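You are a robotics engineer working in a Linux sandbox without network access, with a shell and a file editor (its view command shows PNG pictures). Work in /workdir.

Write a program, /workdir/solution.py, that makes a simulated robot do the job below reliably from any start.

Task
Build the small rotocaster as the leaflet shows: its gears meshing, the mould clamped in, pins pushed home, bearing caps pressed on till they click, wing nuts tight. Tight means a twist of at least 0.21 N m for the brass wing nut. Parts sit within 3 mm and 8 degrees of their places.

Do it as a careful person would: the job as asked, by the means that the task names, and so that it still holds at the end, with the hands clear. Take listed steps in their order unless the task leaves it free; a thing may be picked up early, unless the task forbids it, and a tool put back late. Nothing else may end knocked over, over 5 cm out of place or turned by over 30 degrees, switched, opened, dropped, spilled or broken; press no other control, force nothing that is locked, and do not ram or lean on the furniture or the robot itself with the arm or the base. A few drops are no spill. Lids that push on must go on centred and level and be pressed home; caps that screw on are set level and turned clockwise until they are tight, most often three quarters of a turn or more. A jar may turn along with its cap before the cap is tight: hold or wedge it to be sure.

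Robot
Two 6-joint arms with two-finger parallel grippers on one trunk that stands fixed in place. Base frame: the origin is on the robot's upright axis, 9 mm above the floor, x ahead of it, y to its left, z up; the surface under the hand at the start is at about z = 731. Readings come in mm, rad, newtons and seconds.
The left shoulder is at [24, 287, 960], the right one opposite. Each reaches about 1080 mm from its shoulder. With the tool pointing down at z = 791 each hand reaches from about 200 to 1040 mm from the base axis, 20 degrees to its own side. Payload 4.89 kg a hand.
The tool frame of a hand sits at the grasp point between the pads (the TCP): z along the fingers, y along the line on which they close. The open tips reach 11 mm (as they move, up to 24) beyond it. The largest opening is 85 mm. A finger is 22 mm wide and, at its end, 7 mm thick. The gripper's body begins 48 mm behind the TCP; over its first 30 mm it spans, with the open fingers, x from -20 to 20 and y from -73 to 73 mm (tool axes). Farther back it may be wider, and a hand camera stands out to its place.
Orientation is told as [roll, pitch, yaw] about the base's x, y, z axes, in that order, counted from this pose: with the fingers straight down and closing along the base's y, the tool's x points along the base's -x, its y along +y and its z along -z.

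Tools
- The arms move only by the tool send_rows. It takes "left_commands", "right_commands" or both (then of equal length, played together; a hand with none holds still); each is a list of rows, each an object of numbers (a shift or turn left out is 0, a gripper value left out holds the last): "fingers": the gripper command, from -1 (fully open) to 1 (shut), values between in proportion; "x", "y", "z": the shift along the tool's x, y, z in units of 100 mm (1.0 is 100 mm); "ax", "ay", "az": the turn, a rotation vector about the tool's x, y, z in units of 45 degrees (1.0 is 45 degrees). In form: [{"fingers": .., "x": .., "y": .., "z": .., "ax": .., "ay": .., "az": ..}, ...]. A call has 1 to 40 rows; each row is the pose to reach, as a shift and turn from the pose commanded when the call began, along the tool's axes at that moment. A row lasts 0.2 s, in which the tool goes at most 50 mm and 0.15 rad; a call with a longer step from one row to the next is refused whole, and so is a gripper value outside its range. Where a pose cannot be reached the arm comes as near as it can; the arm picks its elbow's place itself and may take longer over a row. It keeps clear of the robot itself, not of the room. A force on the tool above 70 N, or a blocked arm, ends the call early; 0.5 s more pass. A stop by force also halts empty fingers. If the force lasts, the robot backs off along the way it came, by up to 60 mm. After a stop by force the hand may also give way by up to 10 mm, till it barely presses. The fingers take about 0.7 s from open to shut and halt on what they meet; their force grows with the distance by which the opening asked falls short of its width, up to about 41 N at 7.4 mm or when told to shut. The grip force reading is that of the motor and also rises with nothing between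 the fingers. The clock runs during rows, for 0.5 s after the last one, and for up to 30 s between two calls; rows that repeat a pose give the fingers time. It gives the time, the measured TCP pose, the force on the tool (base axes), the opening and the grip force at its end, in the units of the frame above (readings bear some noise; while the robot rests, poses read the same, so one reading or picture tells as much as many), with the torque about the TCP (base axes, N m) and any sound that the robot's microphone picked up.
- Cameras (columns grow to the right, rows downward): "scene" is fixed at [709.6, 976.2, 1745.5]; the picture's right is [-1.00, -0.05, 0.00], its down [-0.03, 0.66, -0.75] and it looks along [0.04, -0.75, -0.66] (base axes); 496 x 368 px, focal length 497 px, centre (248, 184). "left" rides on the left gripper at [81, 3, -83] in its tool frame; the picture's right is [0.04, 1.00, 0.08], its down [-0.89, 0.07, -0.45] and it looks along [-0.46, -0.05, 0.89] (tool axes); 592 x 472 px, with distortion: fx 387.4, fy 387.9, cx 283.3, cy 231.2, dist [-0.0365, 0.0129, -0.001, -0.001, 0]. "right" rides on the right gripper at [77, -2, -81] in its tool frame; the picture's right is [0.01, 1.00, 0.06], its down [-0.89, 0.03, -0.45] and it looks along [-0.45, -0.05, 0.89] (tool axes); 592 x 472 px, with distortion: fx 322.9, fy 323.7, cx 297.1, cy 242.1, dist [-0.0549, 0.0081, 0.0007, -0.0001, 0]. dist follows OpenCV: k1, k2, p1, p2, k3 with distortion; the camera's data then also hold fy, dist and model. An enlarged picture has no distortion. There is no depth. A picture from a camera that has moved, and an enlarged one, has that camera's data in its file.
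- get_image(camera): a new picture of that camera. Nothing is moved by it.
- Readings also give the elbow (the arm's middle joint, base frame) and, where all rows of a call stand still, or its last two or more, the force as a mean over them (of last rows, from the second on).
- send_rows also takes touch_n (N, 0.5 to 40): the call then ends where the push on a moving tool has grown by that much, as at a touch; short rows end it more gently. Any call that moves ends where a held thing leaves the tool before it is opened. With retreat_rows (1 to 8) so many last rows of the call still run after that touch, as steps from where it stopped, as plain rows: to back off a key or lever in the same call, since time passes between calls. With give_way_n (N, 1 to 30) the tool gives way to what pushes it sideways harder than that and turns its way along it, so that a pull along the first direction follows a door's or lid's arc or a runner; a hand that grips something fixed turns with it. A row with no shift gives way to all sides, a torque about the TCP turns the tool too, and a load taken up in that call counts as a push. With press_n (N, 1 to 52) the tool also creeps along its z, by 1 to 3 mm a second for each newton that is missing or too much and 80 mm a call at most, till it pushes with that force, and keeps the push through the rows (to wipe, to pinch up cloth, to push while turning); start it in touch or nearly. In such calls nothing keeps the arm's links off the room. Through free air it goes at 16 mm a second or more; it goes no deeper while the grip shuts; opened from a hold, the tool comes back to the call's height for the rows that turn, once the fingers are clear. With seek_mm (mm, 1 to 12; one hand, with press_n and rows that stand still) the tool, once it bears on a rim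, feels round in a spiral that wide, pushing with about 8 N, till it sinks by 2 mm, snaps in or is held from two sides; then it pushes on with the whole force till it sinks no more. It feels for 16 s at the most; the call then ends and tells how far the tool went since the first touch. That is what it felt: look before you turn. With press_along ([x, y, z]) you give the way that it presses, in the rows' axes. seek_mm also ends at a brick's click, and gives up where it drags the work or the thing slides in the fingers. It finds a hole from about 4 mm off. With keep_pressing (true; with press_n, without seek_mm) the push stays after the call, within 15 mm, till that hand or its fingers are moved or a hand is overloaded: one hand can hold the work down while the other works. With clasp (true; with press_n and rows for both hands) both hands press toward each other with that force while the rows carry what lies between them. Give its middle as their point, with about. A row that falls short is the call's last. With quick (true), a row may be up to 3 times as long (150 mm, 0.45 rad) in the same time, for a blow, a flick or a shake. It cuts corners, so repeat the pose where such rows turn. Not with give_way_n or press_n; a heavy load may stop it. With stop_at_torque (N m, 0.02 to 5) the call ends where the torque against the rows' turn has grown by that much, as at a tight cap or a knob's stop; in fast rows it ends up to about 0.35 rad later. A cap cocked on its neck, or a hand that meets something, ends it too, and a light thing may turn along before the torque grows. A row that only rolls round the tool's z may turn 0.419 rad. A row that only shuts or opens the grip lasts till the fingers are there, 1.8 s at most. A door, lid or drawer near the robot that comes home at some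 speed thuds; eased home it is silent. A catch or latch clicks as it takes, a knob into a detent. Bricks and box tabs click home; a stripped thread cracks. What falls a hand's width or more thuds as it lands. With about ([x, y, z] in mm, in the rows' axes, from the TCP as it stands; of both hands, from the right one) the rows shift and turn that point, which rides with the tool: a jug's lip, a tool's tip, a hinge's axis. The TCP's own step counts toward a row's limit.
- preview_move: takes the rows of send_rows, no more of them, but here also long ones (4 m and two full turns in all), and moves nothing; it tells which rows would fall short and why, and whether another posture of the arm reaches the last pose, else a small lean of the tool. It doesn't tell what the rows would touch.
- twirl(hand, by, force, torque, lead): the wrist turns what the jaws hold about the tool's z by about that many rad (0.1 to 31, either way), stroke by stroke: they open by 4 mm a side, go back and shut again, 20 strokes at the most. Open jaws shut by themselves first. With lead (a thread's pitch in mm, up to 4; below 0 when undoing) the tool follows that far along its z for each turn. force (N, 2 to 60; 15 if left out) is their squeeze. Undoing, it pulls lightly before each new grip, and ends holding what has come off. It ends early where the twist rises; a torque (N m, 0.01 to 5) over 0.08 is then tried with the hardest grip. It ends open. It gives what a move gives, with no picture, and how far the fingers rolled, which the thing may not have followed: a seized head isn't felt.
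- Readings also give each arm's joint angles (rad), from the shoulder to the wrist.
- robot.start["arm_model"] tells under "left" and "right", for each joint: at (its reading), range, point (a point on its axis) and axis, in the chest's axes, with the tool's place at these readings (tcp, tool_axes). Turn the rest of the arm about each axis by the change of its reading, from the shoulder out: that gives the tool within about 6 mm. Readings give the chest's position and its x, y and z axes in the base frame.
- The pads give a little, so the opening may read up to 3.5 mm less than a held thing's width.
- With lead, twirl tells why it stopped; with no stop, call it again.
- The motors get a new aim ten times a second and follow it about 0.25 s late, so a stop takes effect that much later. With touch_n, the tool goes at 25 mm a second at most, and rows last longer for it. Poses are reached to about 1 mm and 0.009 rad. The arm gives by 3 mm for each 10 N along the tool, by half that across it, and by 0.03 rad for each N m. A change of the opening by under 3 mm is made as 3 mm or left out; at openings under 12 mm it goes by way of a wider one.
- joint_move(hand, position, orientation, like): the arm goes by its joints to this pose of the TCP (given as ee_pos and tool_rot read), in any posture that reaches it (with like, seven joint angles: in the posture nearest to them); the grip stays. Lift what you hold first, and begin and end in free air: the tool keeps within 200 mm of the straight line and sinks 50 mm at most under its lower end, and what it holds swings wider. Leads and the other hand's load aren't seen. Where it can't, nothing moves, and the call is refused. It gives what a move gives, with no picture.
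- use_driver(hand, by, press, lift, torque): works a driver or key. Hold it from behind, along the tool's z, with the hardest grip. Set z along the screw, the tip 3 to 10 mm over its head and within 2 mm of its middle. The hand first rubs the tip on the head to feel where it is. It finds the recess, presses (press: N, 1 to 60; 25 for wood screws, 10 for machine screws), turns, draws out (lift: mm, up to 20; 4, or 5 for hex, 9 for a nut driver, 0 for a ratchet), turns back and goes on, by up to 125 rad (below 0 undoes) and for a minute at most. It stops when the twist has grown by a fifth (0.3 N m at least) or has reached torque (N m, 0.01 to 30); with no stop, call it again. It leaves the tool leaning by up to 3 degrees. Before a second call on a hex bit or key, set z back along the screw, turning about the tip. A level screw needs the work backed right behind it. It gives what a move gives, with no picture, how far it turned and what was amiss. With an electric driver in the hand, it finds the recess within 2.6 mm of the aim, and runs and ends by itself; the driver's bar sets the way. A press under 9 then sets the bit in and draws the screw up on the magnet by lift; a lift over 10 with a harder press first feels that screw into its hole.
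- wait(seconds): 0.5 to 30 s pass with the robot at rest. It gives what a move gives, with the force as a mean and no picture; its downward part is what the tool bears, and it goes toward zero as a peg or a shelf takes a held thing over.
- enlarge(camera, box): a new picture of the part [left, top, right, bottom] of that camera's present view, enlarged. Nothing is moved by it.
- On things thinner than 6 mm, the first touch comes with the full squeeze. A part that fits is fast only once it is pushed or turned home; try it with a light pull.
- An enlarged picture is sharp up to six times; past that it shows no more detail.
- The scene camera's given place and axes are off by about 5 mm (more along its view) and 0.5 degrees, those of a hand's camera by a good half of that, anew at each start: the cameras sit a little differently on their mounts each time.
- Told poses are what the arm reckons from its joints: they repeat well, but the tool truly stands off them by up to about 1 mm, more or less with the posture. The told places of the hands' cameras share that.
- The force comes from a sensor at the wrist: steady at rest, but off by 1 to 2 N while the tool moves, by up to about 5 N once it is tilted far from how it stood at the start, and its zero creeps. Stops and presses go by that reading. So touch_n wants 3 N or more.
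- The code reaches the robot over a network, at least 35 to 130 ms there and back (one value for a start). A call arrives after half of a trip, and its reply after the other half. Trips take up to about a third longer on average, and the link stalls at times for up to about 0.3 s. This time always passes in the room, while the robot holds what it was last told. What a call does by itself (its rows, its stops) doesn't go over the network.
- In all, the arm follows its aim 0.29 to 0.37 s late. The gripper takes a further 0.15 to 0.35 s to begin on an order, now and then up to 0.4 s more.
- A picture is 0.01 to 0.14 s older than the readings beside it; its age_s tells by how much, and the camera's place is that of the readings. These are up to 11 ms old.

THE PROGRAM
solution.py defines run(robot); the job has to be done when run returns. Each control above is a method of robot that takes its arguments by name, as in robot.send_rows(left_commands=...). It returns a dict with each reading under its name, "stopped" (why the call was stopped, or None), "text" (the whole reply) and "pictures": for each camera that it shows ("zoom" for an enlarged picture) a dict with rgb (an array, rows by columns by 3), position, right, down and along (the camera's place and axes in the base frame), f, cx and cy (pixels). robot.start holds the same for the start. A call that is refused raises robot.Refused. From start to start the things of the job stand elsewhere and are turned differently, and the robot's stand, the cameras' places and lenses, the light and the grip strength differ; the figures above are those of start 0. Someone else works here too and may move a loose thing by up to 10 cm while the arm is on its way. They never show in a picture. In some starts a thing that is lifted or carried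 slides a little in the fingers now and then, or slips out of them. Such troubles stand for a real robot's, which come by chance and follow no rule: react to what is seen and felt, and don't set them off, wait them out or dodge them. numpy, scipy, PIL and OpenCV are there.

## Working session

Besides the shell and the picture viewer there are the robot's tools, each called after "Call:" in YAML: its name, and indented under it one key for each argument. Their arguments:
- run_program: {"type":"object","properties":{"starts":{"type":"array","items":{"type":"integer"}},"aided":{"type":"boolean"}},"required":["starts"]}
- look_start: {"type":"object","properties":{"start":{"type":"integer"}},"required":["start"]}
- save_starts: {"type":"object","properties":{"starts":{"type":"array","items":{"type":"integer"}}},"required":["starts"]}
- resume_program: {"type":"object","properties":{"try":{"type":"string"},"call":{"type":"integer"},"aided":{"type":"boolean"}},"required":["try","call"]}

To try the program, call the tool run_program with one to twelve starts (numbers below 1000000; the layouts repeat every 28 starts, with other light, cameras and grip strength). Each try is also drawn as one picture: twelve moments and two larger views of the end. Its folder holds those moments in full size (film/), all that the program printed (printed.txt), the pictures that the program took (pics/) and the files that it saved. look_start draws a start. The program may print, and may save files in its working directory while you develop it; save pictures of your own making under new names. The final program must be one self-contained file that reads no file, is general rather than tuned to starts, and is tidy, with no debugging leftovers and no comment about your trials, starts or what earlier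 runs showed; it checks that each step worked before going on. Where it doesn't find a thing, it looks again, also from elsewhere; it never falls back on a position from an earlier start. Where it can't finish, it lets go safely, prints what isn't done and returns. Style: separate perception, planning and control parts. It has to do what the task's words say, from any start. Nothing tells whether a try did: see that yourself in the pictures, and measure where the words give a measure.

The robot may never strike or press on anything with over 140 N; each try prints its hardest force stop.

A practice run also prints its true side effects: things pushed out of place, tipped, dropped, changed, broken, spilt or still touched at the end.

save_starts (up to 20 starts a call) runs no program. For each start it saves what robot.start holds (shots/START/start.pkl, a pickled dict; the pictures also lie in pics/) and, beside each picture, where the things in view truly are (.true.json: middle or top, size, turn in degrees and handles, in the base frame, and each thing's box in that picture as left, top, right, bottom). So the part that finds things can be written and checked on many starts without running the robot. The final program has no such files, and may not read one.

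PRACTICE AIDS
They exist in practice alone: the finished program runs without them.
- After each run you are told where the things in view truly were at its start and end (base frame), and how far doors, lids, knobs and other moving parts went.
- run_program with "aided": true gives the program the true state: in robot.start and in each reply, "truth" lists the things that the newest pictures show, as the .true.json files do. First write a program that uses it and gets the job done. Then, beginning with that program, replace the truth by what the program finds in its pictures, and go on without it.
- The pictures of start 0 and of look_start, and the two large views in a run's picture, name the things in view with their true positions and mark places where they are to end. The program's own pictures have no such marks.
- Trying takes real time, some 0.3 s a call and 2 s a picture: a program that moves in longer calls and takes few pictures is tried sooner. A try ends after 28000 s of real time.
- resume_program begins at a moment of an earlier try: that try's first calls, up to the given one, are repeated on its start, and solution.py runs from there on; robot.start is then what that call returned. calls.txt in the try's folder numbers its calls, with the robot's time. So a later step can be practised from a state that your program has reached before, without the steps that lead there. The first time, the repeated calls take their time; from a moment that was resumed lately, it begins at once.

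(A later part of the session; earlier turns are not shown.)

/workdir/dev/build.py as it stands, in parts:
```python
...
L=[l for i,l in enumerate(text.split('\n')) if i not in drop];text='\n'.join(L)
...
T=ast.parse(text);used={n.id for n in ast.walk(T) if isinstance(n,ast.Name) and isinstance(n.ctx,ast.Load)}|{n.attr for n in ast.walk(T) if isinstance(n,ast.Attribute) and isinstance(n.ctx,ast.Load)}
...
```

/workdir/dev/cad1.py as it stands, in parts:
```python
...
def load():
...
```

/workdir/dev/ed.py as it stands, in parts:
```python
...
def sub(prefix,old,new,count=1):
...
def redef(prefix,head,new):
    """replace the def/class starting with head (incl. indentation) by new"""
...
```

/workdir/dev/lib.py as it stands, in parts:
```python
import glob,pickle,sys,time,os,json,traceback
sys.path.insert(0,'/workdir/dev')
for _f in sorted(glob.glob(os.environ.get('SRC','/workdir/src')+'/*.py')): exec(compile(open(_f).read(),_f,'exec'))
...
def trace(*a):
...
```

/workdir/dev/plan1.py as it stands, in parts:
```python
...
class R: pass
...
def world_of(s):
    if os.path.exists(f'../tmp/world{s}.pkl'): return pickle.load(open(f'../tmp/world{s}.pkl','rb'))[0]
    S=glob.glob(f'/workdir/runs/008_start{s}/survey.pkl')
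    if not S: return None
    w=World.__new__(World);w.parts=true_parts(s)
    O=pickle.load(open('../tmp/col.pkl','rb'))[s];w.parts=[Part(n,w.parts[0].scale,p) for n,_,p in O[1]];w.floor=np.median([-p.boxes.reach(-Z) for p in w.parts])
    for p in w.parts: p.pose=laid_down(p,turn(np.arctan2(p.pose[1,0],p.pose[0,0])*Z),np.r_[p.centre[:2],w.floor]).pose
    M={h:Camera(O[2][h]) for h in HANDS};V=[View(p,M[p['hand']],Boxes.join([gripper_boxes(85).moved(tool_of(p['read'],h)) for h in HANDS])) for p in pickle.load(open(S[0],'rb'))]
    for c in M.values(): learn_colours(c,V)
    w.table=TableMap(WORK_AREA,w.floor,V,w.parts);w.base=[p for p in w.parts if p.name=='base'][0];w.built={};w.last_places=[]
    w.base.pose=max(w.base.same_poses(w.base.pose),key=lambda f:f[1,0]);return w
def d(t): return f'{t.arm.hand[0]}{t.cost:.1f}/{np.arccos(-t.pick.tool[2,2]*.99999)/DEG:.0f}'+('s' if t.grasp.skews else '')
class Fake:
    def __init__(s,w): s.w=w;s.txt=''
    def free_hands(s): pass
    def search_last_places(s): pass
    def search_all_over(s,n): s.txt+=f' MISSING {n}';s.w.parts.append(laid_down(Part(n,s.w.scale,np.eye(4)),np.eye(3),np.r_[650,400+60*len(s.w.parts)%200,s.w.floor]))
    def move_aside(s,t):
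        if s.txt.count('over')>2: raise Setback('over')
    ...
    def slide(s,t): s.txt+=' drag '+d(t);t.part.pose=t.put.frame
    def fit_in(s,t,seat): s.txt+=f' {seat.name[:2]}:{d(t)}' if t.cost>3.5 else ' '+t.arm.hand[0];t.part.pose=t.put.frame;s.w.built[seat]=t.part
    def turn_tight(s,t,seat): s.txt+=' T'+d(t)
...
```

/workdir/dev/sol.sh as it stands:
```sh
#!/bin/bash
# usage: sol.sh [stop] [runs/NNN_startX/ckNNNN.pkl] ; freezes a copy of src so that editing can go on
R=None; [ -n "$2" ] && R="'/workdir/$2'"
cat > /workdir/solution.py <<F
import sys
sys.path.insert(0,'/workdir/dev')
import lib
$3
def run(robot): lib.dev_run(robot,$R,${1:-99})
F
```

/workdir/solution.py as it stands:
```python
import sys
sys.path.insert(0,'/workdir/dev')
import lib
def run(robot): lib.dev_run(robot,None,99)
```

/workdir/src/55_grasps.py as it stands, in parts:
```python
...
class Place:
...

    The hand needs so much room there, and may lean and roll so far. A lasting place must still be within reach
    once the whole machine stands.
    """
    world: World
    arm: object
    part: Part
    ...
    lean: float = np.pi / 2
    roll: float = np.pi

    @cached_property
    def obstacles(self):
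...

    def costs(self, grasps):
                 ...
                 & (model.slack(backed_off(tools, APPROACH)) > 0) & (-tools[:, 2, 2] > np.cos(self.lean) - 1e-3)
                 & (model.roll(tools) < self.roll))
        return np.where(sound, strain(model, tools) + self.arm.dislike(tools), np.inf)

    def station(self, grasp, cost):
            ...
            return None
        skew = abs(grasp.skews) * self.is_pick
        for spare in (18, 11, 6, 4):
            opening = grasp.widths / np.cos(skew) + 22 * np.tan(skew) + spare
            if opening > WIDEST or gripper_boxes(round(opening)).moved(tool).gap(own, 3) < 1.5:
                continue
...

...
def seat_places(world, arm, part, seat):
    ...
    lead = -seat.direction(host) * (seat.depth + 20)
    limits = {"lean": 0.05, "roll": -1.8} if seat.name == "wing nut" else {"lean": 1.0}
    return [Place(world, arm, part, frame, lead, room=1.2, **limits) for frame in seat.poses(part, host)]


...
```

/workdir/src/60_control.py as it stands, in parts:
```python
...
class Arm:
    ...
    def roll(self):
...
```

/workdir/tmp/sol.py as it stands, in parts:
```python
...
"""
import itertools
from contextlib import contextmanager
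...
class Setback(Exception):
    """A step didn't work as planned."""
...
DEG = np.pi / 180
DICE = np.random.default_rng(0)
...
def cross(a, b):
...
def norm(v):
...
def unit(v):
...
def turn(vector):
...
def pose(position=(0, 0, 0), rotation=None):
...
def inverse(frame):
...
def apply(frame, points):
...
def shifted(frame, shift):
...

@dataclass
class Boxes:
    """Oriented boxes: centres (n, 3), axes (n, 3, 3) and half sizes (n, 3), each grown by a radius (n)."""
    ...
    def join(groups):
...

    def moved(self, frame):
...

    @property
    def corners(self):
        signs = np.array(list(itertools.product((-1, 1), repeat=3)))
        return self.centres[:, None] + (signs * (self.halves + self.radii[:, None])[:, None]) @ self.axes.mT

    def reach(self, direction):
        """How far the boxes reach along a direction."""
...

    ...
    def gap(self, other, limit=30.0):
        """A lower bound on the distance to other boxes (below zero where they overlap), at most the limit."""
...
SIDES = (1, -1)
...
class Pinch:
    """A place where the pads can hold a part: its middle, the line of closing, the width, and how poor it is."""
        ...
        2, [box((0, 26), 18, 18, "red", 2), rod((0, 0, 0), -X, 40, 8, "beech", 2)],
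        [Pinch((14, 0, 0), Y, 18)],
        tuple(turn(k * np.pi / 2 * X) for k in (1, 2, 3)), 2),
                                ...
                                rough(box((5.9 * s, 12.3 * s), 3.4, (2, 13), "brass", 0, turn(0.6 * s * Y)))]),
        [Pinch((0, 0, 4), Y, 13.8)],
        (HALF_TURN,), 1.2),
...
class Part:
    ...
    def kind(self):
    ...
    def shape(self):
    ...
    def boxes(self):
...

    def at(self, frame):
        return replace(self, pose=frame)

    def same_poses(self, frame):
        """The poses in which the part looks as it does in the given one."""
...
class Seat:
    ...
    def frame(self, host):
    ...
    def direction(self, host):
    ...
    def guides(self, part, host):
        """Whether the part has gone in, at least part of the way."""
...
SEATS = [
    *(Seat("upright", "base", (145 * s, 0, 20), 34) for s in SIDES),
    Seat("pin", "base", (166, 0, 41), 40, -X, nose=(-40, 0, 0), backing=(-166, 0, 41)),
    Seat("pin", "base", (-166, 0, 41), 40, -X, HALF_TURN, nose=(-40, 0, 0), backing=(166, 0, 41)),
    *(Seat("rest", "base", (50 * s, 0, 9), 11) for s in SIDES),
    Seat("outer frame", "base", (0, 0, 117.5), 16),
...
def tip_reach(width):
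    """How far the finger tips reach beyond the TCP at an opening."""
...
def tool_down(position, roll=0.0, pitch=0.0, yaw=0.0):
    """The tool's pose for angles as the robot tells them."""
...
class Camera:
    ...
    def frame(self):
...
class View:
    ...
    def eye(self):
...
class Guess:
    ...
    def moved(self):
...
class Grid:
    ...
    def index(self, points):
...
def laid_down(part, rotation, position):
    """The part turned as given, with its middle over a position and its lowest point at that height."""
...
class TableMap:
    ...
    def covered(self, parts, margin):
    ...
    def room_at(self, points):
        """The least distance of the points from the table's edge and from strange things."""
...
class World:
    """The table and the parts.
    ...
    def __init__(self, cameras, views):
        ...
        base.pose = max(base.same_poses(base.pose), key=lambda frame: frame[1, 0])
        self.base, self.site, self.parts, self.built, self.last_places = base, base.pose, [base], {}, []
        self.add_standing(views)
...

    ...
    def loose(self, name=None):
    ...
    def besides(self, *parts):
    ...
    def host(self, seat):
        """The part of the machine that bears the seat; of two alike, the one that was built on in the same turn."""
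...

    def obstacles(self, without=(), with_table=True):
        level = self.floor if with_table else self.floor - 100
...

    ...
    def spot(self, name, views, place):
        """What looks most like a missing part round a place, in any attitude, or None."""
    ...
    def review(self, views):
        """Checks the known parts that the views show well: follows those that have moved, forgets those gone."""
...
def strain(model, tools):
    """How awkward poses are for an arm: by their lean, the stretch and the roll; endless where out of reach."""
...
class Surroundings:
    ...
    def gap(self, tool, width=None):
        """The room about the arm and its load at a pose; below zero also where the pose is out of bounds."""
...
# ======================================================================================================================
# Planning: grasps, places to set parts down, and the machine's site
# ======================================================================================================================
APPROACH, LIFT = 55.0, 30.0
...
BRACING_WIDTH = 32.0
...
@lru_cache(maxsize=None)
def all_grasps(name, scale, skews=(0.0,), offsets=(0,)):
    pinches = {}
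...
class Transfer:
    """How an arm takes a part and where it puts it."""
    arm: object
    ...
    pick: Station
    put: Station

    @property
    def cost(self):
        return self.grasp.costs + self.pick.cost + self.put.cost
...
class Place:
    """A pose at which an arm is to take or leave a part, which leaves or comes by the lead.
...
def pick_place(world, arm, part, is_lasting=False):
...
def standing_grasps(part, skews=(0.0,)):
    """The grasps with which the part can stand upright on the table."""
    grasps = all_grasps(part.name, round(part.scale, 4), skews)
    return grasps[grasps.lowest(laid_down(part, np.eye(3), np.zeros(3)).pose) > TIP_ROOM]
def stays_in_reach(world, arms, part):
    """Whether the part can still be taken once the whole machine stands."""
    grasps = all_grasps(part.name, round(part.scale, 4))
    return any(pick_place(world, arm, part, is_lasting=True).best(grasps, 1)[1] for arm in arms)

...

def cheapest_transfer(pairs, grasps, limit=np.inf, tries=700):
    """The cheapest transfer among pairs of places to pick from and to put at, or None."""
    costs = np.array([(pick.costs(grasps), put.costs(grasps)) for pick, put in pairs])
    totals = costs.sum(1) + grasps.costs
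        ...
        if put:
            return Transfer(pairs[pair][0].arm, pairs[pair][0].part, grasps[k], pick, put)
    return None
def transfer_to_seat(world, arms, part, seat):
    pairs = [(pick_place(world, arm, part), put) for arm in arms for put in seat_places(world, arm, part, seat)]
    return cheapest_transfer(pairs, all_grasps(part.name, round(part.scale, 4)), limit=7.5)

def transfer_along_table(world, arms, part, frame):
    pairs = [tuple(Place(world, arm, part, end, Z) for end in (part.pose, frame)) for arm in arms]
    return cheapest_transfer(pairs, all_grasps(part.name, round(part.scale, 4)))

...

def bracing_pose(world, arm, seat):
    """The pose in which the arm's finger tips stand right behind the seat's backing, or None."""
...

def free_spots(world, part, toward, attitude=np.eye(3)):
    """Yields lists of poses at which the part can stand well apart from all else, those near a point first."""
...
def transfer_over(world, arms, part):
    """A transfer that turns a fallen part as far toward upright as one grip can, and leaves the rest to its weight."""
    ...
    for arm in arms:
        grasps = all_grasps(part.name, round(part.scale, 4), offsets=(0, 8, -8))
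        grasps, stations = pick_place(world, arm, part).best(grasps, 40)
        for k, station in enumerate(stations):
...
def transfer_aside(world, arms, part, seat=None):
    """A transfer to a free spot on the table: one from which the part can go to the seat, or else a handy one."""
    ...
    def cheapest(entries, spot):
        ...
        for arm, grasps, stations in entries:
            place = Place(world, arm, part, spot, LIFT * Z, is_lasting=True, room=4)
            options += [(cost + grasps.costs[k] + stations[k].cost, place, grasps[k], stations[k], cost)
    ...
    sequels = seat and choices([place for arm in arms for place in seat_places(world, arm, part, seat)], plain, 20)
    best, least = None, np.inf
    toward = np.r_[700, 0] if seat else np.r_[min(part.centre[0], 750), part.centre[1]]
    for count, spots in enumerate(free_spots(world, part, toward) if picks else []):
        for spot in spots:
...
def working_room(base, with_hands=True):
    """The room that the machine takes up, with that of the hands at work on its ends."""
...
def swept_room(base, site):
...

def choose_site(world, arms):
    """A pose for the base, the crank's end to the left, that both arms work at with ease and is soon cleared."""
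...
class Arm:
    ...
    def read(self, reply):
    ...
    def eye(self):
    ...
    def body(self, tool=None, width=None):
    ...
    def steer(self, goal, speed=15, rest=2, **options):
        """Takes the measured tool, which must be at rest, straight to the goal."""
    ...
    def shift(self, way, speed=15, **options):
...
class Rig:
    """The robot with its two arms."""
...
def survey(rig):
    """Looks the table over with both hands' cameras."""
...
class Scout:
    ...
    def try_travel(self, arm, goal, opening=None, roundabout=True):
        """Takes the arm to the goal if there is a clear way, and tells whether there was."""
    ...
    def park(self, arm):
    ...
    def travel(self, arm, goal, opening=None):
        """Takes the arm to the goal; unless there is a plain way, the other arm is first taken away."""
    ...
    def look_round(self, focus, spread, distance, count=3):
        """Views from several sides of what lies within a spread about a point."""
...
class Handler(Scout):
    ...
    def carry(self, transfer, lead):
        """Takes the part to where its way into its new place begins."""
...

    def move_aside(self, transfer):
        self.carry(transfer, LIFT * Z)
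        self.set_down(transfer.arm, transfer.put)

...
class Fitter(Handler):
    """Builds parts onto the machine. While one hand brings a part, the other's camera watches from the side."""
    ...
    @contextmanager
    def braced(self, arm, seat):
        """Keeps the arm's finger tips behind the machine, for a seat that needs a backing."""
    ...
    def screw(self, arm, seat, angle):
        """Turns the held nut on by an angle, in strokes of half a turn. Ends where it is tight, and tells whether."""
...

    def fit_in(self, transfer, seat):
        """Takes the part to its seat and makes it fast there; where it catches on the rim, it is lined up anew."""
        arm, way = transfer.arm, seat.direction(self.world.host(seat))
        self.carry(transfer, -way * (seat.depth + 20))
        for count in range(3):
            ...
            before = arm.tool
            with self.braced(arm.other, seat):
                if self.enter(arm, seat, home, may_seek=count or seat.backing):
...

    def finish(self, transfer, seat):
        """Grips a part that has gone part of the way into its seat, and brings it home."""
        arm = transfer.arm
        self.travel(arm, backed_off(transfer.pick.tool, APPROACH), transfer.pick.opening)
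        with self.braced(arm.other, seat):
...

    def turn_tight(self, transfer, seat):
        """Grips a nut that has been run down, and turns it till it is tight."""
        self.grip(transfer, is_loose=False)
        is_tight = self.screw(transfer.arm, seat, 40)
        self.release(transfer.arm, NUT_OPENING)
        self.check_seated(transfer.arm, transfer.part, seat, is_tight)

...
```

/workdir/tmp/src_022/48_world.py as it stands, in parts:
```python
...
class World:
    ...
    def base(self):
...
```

View /workdir/tmp/a.png

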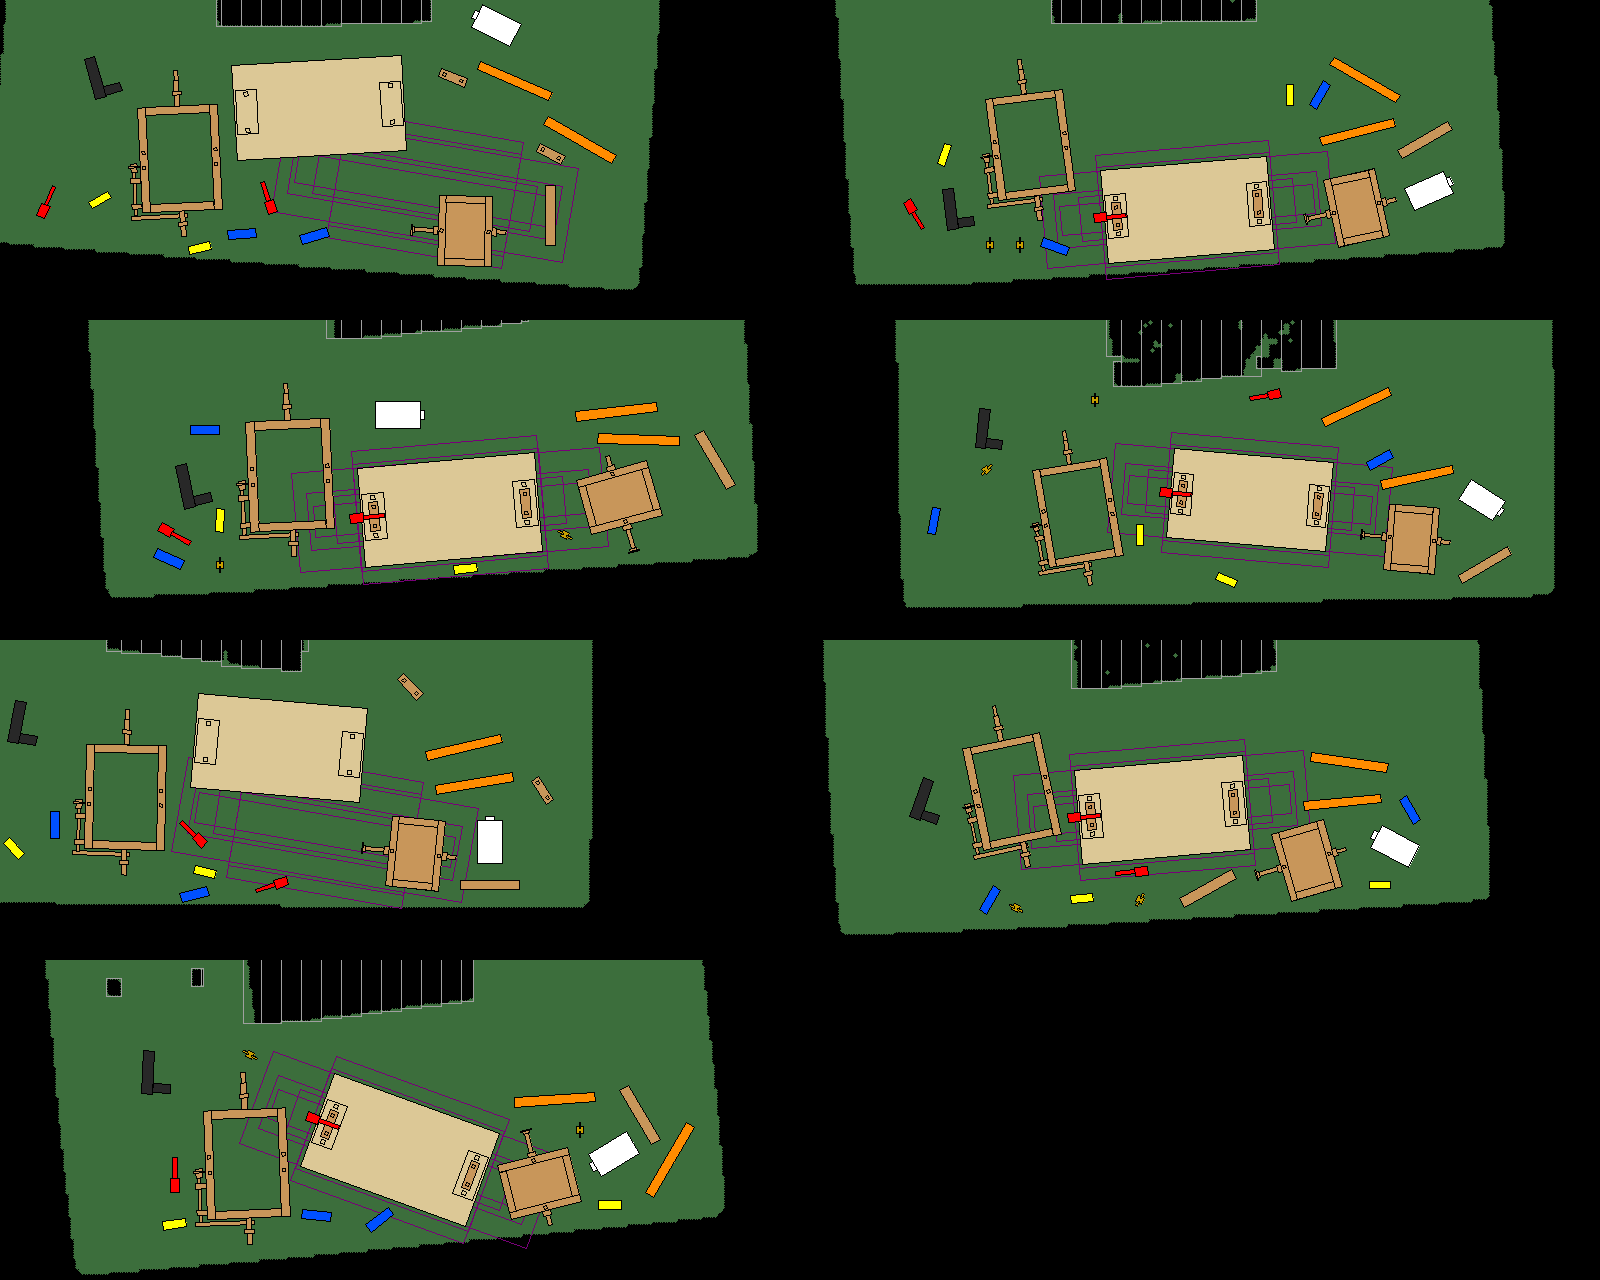

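```bash
cd /workdir; cat > src/57_steps.py <<'E'
# ======================================================================================================================
# Planning: the order of the transfers, and the machine's site
# ======================================================================================================================

def parts_in(world, room):
    return sorted((part for part in world.loose() if part.boxes.gap(room, 2) < 0), key=lambda part: -part.shape.radius)


def freeing_transfers(world, arms, parts, seat=None):
    """Yields transfers that take one of the parts to a free spot, or else one of their neighbours."""
    yield from (transfer_aside(world, arms, part, seat) for part in parts)
    yield from (transfer_over(world, arms, part) for part in parts if not part.is_upright)
    for other in sorted(world.loose(), key=lambda other: other.shape.radius):
        if other not in parts and any(other.boxes.gap(part.boxes) < 15 for part in parts):
            yield transfer_aside(world, arms, other)
    yield from (transfer_over(world, arms, part) for part in parts if part.is_upright)


def tidying_transfers(world, arms, seat):
    """Yields transfers for the parts that are in the way of the work, or would get out of reach."""
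    stranded = (part for part in world.loose() if part.name != seat.name and not stays_in_reach(world, arms, part))
    for part in itertools.chain(parts_in(world, working_room(world.base)), stranded):
        if world.moved.count(part.name) < 3 * part.kind.count and not world.has_gone_in(part):
            yield transfer_aside(world, arms, part) or not part.is_upright and transfer_over(world, arms, part)


def transfers_for(world, arms, seat):
    """Yields transfers that get the work on toward filling a seat, the best first; None for each that is impossible."""
    if not world.built and norm(world.base.corners - world.base.at(world.site).corners).max() > 25:
        if blockers := parts_in(world, swept_room(world.base, world.site)):
            yield from freeing_transfers(world, arms, blockers)
        else:
            yield transfer_along_table(world, arms, world.base, world.site)
        return
    world.site = world.base.pose
    started = [part for part in world.loose(seat.name) if seat.guides(part, world.host(seat))]
    parts = started or [part for part in world.loose(seat.name) if not world.has_gone_in(part)]
    direct = min(filter(None, (transfer_to_seat(world, arms, part, seat) for part in parts)),
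                 key=lambda transfer: transfer.cost, default=None)
    yield from (transfer for transfer in tidying_transfers(world, arms, seat)
                if not (transfer and direct and transfer.part is direct.part))
    yield direct
    if not started:
        yield from freeing_transfers(world, arms, parts, seat)


def next_transfer(world, arms, seat):
    return next(filter(None, transfers_for(world, arms, seat)), None)


def rehearse(world, arms, site):
    """Goes through the job in the mind, with the base drawn to a site, and tells what it costs."""
    world, cost = copy.deepcopy(world), 0
    world.site = site
    for seat in SEATS:
        while seat not in world.built and world.loose(seat.name) and world.host(seat):
            transfer = next_transfer(world, arms, seat)
            if not transfer or len(world.moved) > 20 or transfer.seat and seat.backing and not bracing(world, transfer):
                return 1000 * (len(SEATS) - len(world.built))
            transfer.part.pose = transfer.put.frame
            cost += transfer.cost ** 2 / 8
            if transfer.seat:
                world.built[seat] = transfer.part
            elif transfer.part is not world.base:
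                world.moved.append(transfer.part.name)
                cost += 1 + (transfer.part.shape.radius / 60) ** 2
    return cost


def likely_sites(world, arms):
    """Poses for the base, the crank's end to the left, as (rough cost, unease of the arms there, pose)."""
    studs, ends = (world.scale * np.array([point, np.multiply(point, (-1, -1, 1))])
                   for point in ((0, 47, 230), (200, 0, 150)))
    for x, y, yaw in itertools.product(range(660, 881, 20), range(-250, 251, 25), range(70, 111, 5)):
        site = pose((x, y, world.floor), turn(yaw * DEG * Z))
        slack = min(*(max(arm.model.slack(tool_down(stud)) for arm in arms) for stud in apply(site, studs)),
                    *(arm.model.slack(tool_down(end)) + 15 for arm, end in zip(arms, apply(site, ends))))
        if slack > 25 and world.table.room_at(world.base.at(site).corners) > 20:
            unease = max(0, 90 - slack) / 25 + ((y + 40) / 120) ** 2 + ((yaw - 90) / 20) ** 2
            blockers = parts_in(world, Boxes.join([swept_room(world.base, site), working_room(world.base.at(site))]))
            yield unease + sum(0.6 + (part.shape.radius / 70) ** 2 for part in blockers), unease, site


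def choose_site(world, arms):
    """Rehearses the job for some unlike sites, and gives the one at which it goes best."""
    tried = []
    for _, unease, site in sorted(likely_sites(world, arms), key=lambda entry: entry[0]):
        if all(norm(world.base.at(site).corners - world.base.at(other).corners).max() > 50 for _, other in tried):
            tried.append((2 * unease + rehearse(world, arms, site), site))
            trace("site", site[:2, 3], np.arctan2(site[1, 0], site[0, 0]) / DEG, unease, tried[-1][0])
        if len(tried) > 12 or sum(cost < 1000 for cost, _ in tried) > 2:
            break
    return min(tried, key=lambda entry: entry[0], default=(0, world.base.pose))[1]
E
cat > src/80_job.py <<'E'
# ======================================================================================================================
# The job
# ======================================================================================================================

MOST_SETBACKS_IN_A_ROW, MOST_STEPS = 10, 120


class Job:
    """Works through the leaflet, each time doing the first thing that is left to do."""

    def __init__(self, robot):
        self.rig = Rig(robot)
        self.arms = self.rig.arms
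        self.world = self.fitter = None
        self.tight_nuts = []
        self.is_checked = False

    def look_over(self):
        world = World([arm.camera for arm in self.arms], survey(self.rig))
        world.site = choose_site(world, self.arms)
        self.world, self.fitter = world, Fitter(self.arms, world)

    def advance(self, seat):
        """Does the next thing toward filling the seat."""
        world, fitter = self.world, self.fitter
        self.is_checked = False
        if not world.loose(seat.name):
            fitter.search_all_over(seat.name)
        elif not (transfer := next_transfer(world, self.arms, seat)):
            raise Setback(f"there is no way to get the {seat.name} to its seat")
        elif transfer.part is world.base:
            fitter.slide(transfer)
        elif not transfer.seat:
            fitter.move_aside(transfer)
        elif world.has_gone_in(transfer.part):
            fitter.finish(transfer)
        else:
            fitter.fit_in(transfer)

    def tighten(self, seat):
        if not (transfer := transfer_to_seat(self.world, self.arms, self.world.built[seat], seat)):
            raise Setback("a wing nut can't be reached")
        self.fitter.turn_tight(transfer)
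        self.tight_nuts.append(transfer.part)

    def check(self):
        self.world.review(self.fitter.look_round(self.world.base.centre + 90 * Z, 220, 400, count=4))
        self.is_checked = True

    def left_to_do(self):
        """The steps that are left, as (what it is, how it is done). Both nuts are run down, then tightened."""
        if not self.world:
            return [("find the parts and build the machine", self.look_over)]
        steps = []
        for seat in SEATS:
            if seat is SEATS[-1]:
                steps += [("tighten a wing nut", partial(self.tighten, nut)) for nut in reversed(SEATS)
                          if nut.name == "wing nut" and self.world.built.get(nut) not in self.tight_nuts]
            if seat not in self.world.built:
                steps.append((f"fit the {seat.name}", partial(self.advance, seat)))
        return steps + [("check the machine", self.check)] * (not self.is_checked)

    def work(self):
        setbacks = 0
        for _ in range(MOST_STEPS):
            trace("checkpoint", self)
            count = len(self.left_to_do())
            try:
                if self.world:
                    self.fitter.free_hands()
                    self.fitter.search_last_places()
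                if not self.left_to_do():
                    return
                self.left_to_do()[0][1]()
                setbacks *= len(self.left_to_do()) == count
            except Setback as setback:
                trace("setback", setback)
                setbacks += 1
                if setbacks > MOST_SETBACKS_IN_A_ROW:
                    raise
            for arm in self.arms:
                arm.whim = DICE.normal(0, 0.3 * min(setbacks // 2, 2), (3, 3))
        raise Setback("the work got no further")

    def withdraw(self):
        """Sets down what the hands hold and takes them away from the work."""
        if self.fitter:
            self.fitter.free_hands()
            for arm in 2 * self.arms:
                self.fitter.park(arm)


def run(robot):
    job = Job(robot)
    for step in (job.work, job.withdraw):
        try:
            step()
        except Setback as setback:
            print(f"Stopped: {setback}.")
    left = [what for what, _ in job.left_to_do()]
    print(f"Not done: {', '.join(left)}." if left else "The rotocaster is built.")
E
cat > tmp/e.py <<'E'
import sys;sys.path.insert(0,'/workdir/dev')
from ed import *
sub('00','import itertools','import copy\nimport itertools')
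redef('55','def choose_site','')
sub('55',"# Planning: grasps, places to set parts down, and the machine's site","# Planning: grasps, and places to set parts down")
sub('55','''    """How an arm takes a part and where it puts it."""''','''    """How an arm takes a part and where it puts it: into a seat, or else aside."""''')
sub('55','''    put: Station

''','''    put: Station
    seat: Seat = None

''')
sub('55','def cheapest_transfer(pairs, grasps, limit=np.inf, tries=700):','def cheapest_transfer(pairs, seat=None, limit=7.5, tries=700):')
sub('55','''    costs = np.array([(pick.costs(grasps), put''','''    part = pairs[0][0].part
    grasps = grasps_of(part)
    costs = np.array([(pick.costs(grasps), put''')
sub('55','return Transfer(pairs[pair][0].arm, pairs[pair][0].part, grasps[k], pick, put)','return Transfer(pairs[pair][0].arm, part, grasps[k], pick, put, seat)')
sub('55','return cheapest_transfer(pairs, all_grasps(part.name, round(part.scale, 4)), limit=7.5)','return cheapest_transfer(pairs, seat)')
sub('55','''    pairs = [tuple(Place(world, arm, part, end, Z) for end in (part.pose, frame)) for arm in arms]
    return cheapest_transfer(pairs, all_grasps(part.name, round(part.scale, 4)))''','''    return cheapest_transfer([[Place(world, arm, part, end, Z) for end in (part.pose, frame)] for arm in arms])''')
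sub('55','def all_grasps(name, scale, skews=(0.0,), offsets=(0,)):','def all_grasps(name, scale, skews, offsets):')
sub('55','''@dataclass
class Station:''','''def grasps_of(part, skews=(0.0,), offsets=(0,)):
    return all_grasps(part.name, round(part.scale, 4), skews, offsets)


@dataclass
class Station:''')
sub('55','all_grasps(part.name, round(part.scale, 4), skews)','grasps_of(part, skews)')
sub('55','''    grasps = all_grasps(part.name, round(part.scale, 4))
    return any(pick_place(world, arm, part, is_lasting=True).best(grasps, 1)[1] for arm in arms)''','''    return any(pick_place(world, arm, part, is_lasting=True).best(grasps_of(part), 1)[1] for arm in arms)''')
sub('55','''        grasps = all_grasps(part.name, round(part.scale, 4), offsets=(0, 8, -8))
        grasps, stations = pick_place(world, arm, part).best(grasps, 40)''','''        grasps, stations = pick_place(world, arm, part).best(grasps_of(part, offsets=(0, 8, -8)), 40)''')
redef('55','def bracing_pose','''
def bracing(world, transfer):
    """The station at which the other arm's finger tips stand right behind the seat's backing, or None."""
    arm, way = transfer.arm.other, transfer.seat.direction(world.host(transfer.seat))
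    touch = apply(world.base.pose, np.multiply(transfer.seat.backing, world.scale)) + 1.5 * way
    obstacles = Boxes.join([world.obstacles([transfer.part]), transfer.arm.body(transfer.put.tool)])
    stations = []
    for lean, skew, side in itertools.product(range(20, 61, 10), (0, 10, -10, 20, -20), SIDES):
        closing = side * turn(skew * DEG * way) @ unit(cross(Z, way))
        pointing = turn(lean * DEG * side * closing) @ cross(side * closing, way)
        tool = pose(touch - tip_reach(BRACING_WIDTH) * pointing + 11 * cross(pointing, side * closing),
                    np.stack([cross(closing, pointing), closing, pointing], 1))
        if all(arm.model.slack(at) > 0 and arm.body(at, BRACING_WIDTH).gap(obstacles, 5) > 2.5
               for at in (shifted(tool, back * way) for back in (3, 15, LIFT))):
            stations.append(Station(world.base.pose, tool, BRACING_WIDTH, strain(arm.model, tool)))
    return min(stations, key=lambda station: station.cost, default=None)
''')
redef('55','def free_spots','''
def free_spots(world, part, toward, attitude=np.eye(3), is_lasting=True):
    """Yields lists of poses at which the part can stand apart from all else, those near a point first.

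    A spot that needn't last may lie in the room for the work, and for a small part in the middle of the base.
    """
    others = world.obstacles([part], with_table=False)
    kept_free = Boxes.join([swept_room(world.base, world.site), working_room(world.base.at(world.site))])
    places = np.array([(x, y, world.floor) for x in range(560, 1020, 25) for y in range(-900, 901, 25)])
    crowded = world.table.covered(world.besides(part), 30)
    places = places[~crowded[tuple(world.table.grid.index(places).T)] & (world.table.room_at(places[:, None]) > 40)]
    places = [(place, others) for place in sorted(places, key=lambda place: norm(place[:2] - toward[:2]))]
    if not is_lasting and part.shape.radius < 40:
        places.insert(0, (apply(world.base.pose, 20 * world.scale * Z), world.obstacles([part, world.base], False)))
    rim, apart = 25 if attitude[2, 2] > 0.95 else 80, 28 if part.shape.radius < 110 else 15
    for position, others in places:
        spots = [laid_down(part, turn(yaw * DEG * Z) @ attitude, position) for yaw in range(0, 360, 30)]
        spots = [spot.pose for spot in spots if world.table.room_at(spot.corners) > rim
                 and (not is_lasting or spot.boxes.gap(kept_free) > 12) and spot.boxes.gap(others) > apart]
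        if spots:
            yield spots
''')
sub('55','LIFT * Z, is_lasting=True, room=4)','LIFT * Z, is_lasting=not seat, room=4)')
sub('55','enumerate(free_spots(world, part, toward) if picks else []):','enumerate(free_spots(world, part, toward, is_lasting=not seat)):')
sub('55','''    best, least = None, np.inf
    toward = np''','''    if not picks or seat and not sequels:
        return None
    best, least = None, np.inf
    toward = np''')
sub('20','''    def at(self, frame):''','''    @property
    def is_upright(self):
        return max(frame[2, 2] for frame in self.same_poses(self.pose)) > 0.98

    def at(self, frame):''')
sub('48','''        self.base, self.site, self.parts, self.built, self.last_places = base, base.pose, [base], {}, []''','''        self.base, self.site, self.parts, self.built = base, base.pose, [base], {}
        self.moved, self.last_places = [], []''')
sub('48','''    def obstacles(self''','''    def has_gone_in(self, part):
        return any(seat.name == part.name and self.host(seat) and seat.guides(part, self.host(seat)) for seat in SEATS)

    def obstacles(self''')
sub('70','''    def move_aside(self, transfer):
''','''    def move_aside(self, transfer):
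        self.world.moved.append(transfer.part.name)
''')
redef('70','    def braced(','''
    def braced(self, transfer):
        """Keeps the other arm's finger tips behind the machine, for a seat that needs a backing."""
        if not transfer.seat.backing:
            yield
            return
        arm, way = transfer.arm.other, transfer.seat.direction(self.world.host(transfer.seat))
        station = bracing(self.world, transfer)
        if not (station and self.try_travel(arm, shifted(station.tool, LIFT * way), station.opening)):
            raise Setback("the machine can't be held from behind")
        arm.steer(station.tool, 6)
        yield
        arm.shift(LIFT * way)
''')
sub('70','with self.braced(arm.other, seat):','with self.braced(transfer):',2)
sub('70','''def fit_in(self, transfer, seat):''','def fit_in(self, transfer):')
sub('70','''        arm, way = transfer.arm, seat.direction(self.world.host(seat))
        self.carry(transfer, -way * (seat.depth + 20))''','''        arm, seat = transfer.arm, transfer.seat
        self.carry(transfer, -seat.direction(self.world.host(seat)) * (seat.depth + 20))''')
sub('70','''def finish(self, transfer, seat):''','def finish(self, transfer):')
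sub('70','''        arm = transfer.arm
        self.travel(arm, backed''','''        arm, seat = transfer.arm, transfer.seat
        self.travel(arm, backed''')
sub('70','''def turn_tight(self, transfer, seat):''','def turn_tight(self, transfer):')
sub('70','self.screw(transfer.arm, seat, 40)','self.screw(transfer.arm, transfer.seat, 40)')
sub('70','transfer.part, seat, is_tight)','transfer.part, transfer.seat, is_tight)')
sub('/workdir/dev/plan1.py','w.last_places=[]','w.last_places=[];w.site=None')
s=open('/workdir/dev/plan1.py').read();s=s[:s.index('class Fake')]+'''
def dry(w,arms,tag):
    t0=time.time();w.moved=[];L=[];lib.trace=lambda *a:L.append(f'{a[-1]:.0f}');site=choose_site(w,arms);t1=time.time();N=lib.next_transfer;T=[]
    def spy(w,a,s):
        t=N(w,a,s)
        T.append('FAIL '+s.name if not t else (f'{s.name[:2]}:{d(t)}' if t.cost>3.5 else t.arm.hand[0]) if t.seat else f'[{t.part.name[:4]}'+(' '+d(t) if t.cost>3 else '')+(' over' if t.put.cost==0 else '')+']')
        if not t: pickle.dump(w,open(f'../tmp/fail{tag}.pkl','wb'))
        return t
    lib.next_transfer=spy;rehearse(w,arms,site);lib.next_transfer=N
    print(tag,'/'.join(L),site[:2,3],f'{np.arctan2(site[1,0],site[0,0])/DEG:.0f}',''.join(T),round(t1-t0),'s',flush=True)
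if __name__=='__main__':
  for s in sys.argv[1:]:
    if not s.isdigit():
        j=pickle.load(open(sorted(glob.glob(f'../runs/{s}/ck*.pkl'))[1],'rb'))[0];dry(j.world,j.arms,s);continue
    w=world_of(int(s))
    if w: r=R();r.start=pickle.load(open(f'../shots/{s}/start.pkl','rb'));dry(w,Rig(r).arms,s)
''';open('/workdir/dev/plan1.py','w').write(s)
E
python3 tmp/e.py; python3 dev/build.py tmp/sol.py | grep -v "unused name"; cd dev; rm ../tmp/fail*
export OMP_NUM_THREADS=1 OPENBLAS_NUM_THREADS=1; timeout 560 python3 plan1.py 2 6 22 0 3 11 12 1 4 5 > ../tmp/a.txt 2>&1 & timeout 560 python3 plan1.py 20 27 19 23 14 16 25 9 13 > ../tmp/b.txt 2>&1; wait; cat ../tmp/a.txt ../tmp/b.txt
```

```text
unused __getitem__
2706 lines
2 37/39/14007/40 [720.  50.] 95 [clam][pin][pin][long][shor l3.9/30][wing][wing r3.5/20][base][rest r8.2/30s]rrl[pin]rrrllrrlsh:l3.6/30rrl[wing r3.5/20]rl 42 s
6 26/33/32 [700.  25.] 100 [clam][pin][long][long][shor][wing][wing][base][rest r5.2/30s]rrl[pin]rrrlllrlrrrlrl 32 s
22 14001/14003/14005/14006/14003/14001/14005/14003/14002/14000/14005/14006/14005 [700. -50.] 90 [clam][pin][long][shor][shor][wing][base]rrlFAIL pin 54 s
0 28/52/38 [ 740. -100.] 85 [pin][pin l3.0/30][long][shor][shor][wing][base][rest r9.0/30s]rrlrrrlllrrlrrrll 23 s
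3 21/22/1006/14005/28 [760.   0.] 85 [clam][pin][pin][long][long][shor][base]rrlrrrllrrllrrl[wing]rl 33 s
11 27/38/26 [700. 100.] 90 [upri][clam][pin][pin][long][long][shor][base][rest r5.2/30s]rrlrrrlrlrlrrrlll 35 s
12 22/1005/31/21 [ 720. -100.] 90 [clam][pin][pin][long][long][shor][wing][base][rest]rrl[pin]rrrlllrrlrrrll 41 s
1 16/21/20 [740.  25.] 100 [clam][pin][long][long][base][shor]rrlrrrllllrlrrl 22 s
4 21/22/15 [ 840. -200.] 90 [base][shor]rrlrrrrrrrrrrrcr:l4.2/30 25 s
5 19/19/23 [780. -50.] 90 [clam][base][pin l3.6/30][shor l3.9/30]rrl[pin]rr[shor]rllrrrlrrl 40 s
20 28/26/27 [ 780. -125.] 95 [upri][clam][pin][long][wing][wing][base]rrlrrr[moul]lllo:l5.1/40rrlrrrll 55 s
27 21/14007/20/17 [740. 100.] 85 [clam][pin][long][shor][wing][base]rrl[pin]rrrllrllrrllrl 43 s
19 35/35/39 [740. 175.] 90 [clam][pin][long][long][shor][base][cran l5.9/10s]rrl[pin]rrr[moul r7.4/40s]llrllrrrl 33 s
23 37/31/34 [740. 150.] 90 [inne][clam][pin][long r3.0/20][base][rest l5.6/60]rup:r3.6/40l[pin]rrrllrlllrll 52 s
14 30/35/14006/2005/48 [740. -50.] 95 [upri][clam][pin][pin][long][long][wing][base][rest r4.7/20s]rrl[pin]rrrlllrlrrrlll 55 s
16 27/22/14003/20 [740. -50.] 100 [upri][clam][pin][pin][long][long][shor][base][shor]rrlrrrllrrrrrrl[wing]rl 32 s
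25 24/25/14003/26 [ 800. -200.] 100 [shor][wing][base][upri][clam]rrlrrr[wing r6.1/10s]rrrrrrrrrrl 36 s
9 26/22/24 [720. 150.] 90 [upri][clam][pin][long][long][shor][base]lr[pin]lpi:r3.7/30rrlllrllrrl 28 s
13 19/16/23 [ 780. -100.] 75 [long][shor][shor][base]rrlrrrllrrr[shor]lrrcr:l3.6/20 24 s
```

```bash
cd /workdir; cat > tmp/e.py <<'E'
import sys;sys.path.insert(0,'/workdir/dev')
from ed import *
sub('20','[Pinch((14, 0, 0), Y, 18)],','[Pinch((14, 0, 0), Y, 18), Pinch((-7, 0, 0), X, 66, 3)],')
sub('20','[Pinch((0, 0, 4), Y, 13.8)],','[Pinch((0, 0, 4), Y, 13.8), Pinch((0, 0, 12), X, 28.4, 3)],')
sub('55','''    The hand needs so much room there, and may lean and roll so far. A lasting place must still be within reach
    once the whole machine stands.''','''    The hand needs so much room there, and may lean, roll and span so far. A lasting place must still be within
    reach once the whole machine stands.''')
sub('55','''    roll: float = np.pi
''','''    roll: float = np.pi
    span: float = WIDEST
''')
sub('55','& (model.roll(tools) < self.roll))','& (model.roll(tools) < self.roll) & (grasps.widths < self.span))')
sub('55','{"lean": 0.05, "roll": -1.8}','{"lean": 0.05, "roll": -1.8, "span": 20}')
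sub('55','''        skew = abs(grasp.skews) * self.is_pick
''','''        skew = abs(grasp.skews) * self.is_pick
        if skew and self.part.at(tool @ inverse(grasp.frames)).boxes.gap(self.obstacles, 6) < 5:
            return None
''')
E
python3 tmp/e.py; cd dev; export OMP_NUM_THREADS=1 OPENBLAS_NUM_THREADS=1; timeout 560 python3 plan1.py 22 25 2 > ../tmp/a.txt 2>&1 & timeout 560 python3 plan1.py 0 6 11 14 > ../tmp/b.txt 2>&1; wait; cat ../tmp/a.txt ../tmp/b.txt; ./sol.sh
```

```text
22 31/25/1005/1006/27 [ 780. -100.] 85 [upri][long][wing][base][clam][shor][pin r6.0/30]rrlrrrllrrrlrr[wing]r[wing]rl 57 s
25 30/31/40 [ 800. -200.] 100 [shor][wing][base][upri][clam][wing r9.3/10s]rrlrrrrrrrrrrrrrl 31 s
2 37/53/38 [720.  50.] 95 [clam][pin][pin][long][shor l3.9/30][wing][wing r3.5/20][base][rest r8.2/30s]rrl[pin]rrrllrrlsh:l3.6/30rrl[wing r3.5/20]rl 48 s
0 42/36/37 [ 760. -150.] 95 [pin l3.0/30][long][shor][shor][wing][base][rest][rest r9.0/30s][pin r4.5/10]rrlrrrlrrrrlrrrll 36 s
6 26/33/33 [700.  25.] 100 [clam][pin][long][long][shor][wing][wing][base][rest r5.2/30s]rrl[pin]rrrlllrlrrrlrl 40 s
11 27/33/26 [700. 100.] 90 [upri][clam][pin][pin][long][long][shor][base][rest r5.2/30s]rrlrrrlrlrlrrrlll 40 s
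14 30/34/1006/50 [740. -50.] 95 [upri][clam][pin][pin][long][long][wing][base][rest r4.7/20s]rrl[pin]rrrlllrlrrrlll 42 s
```

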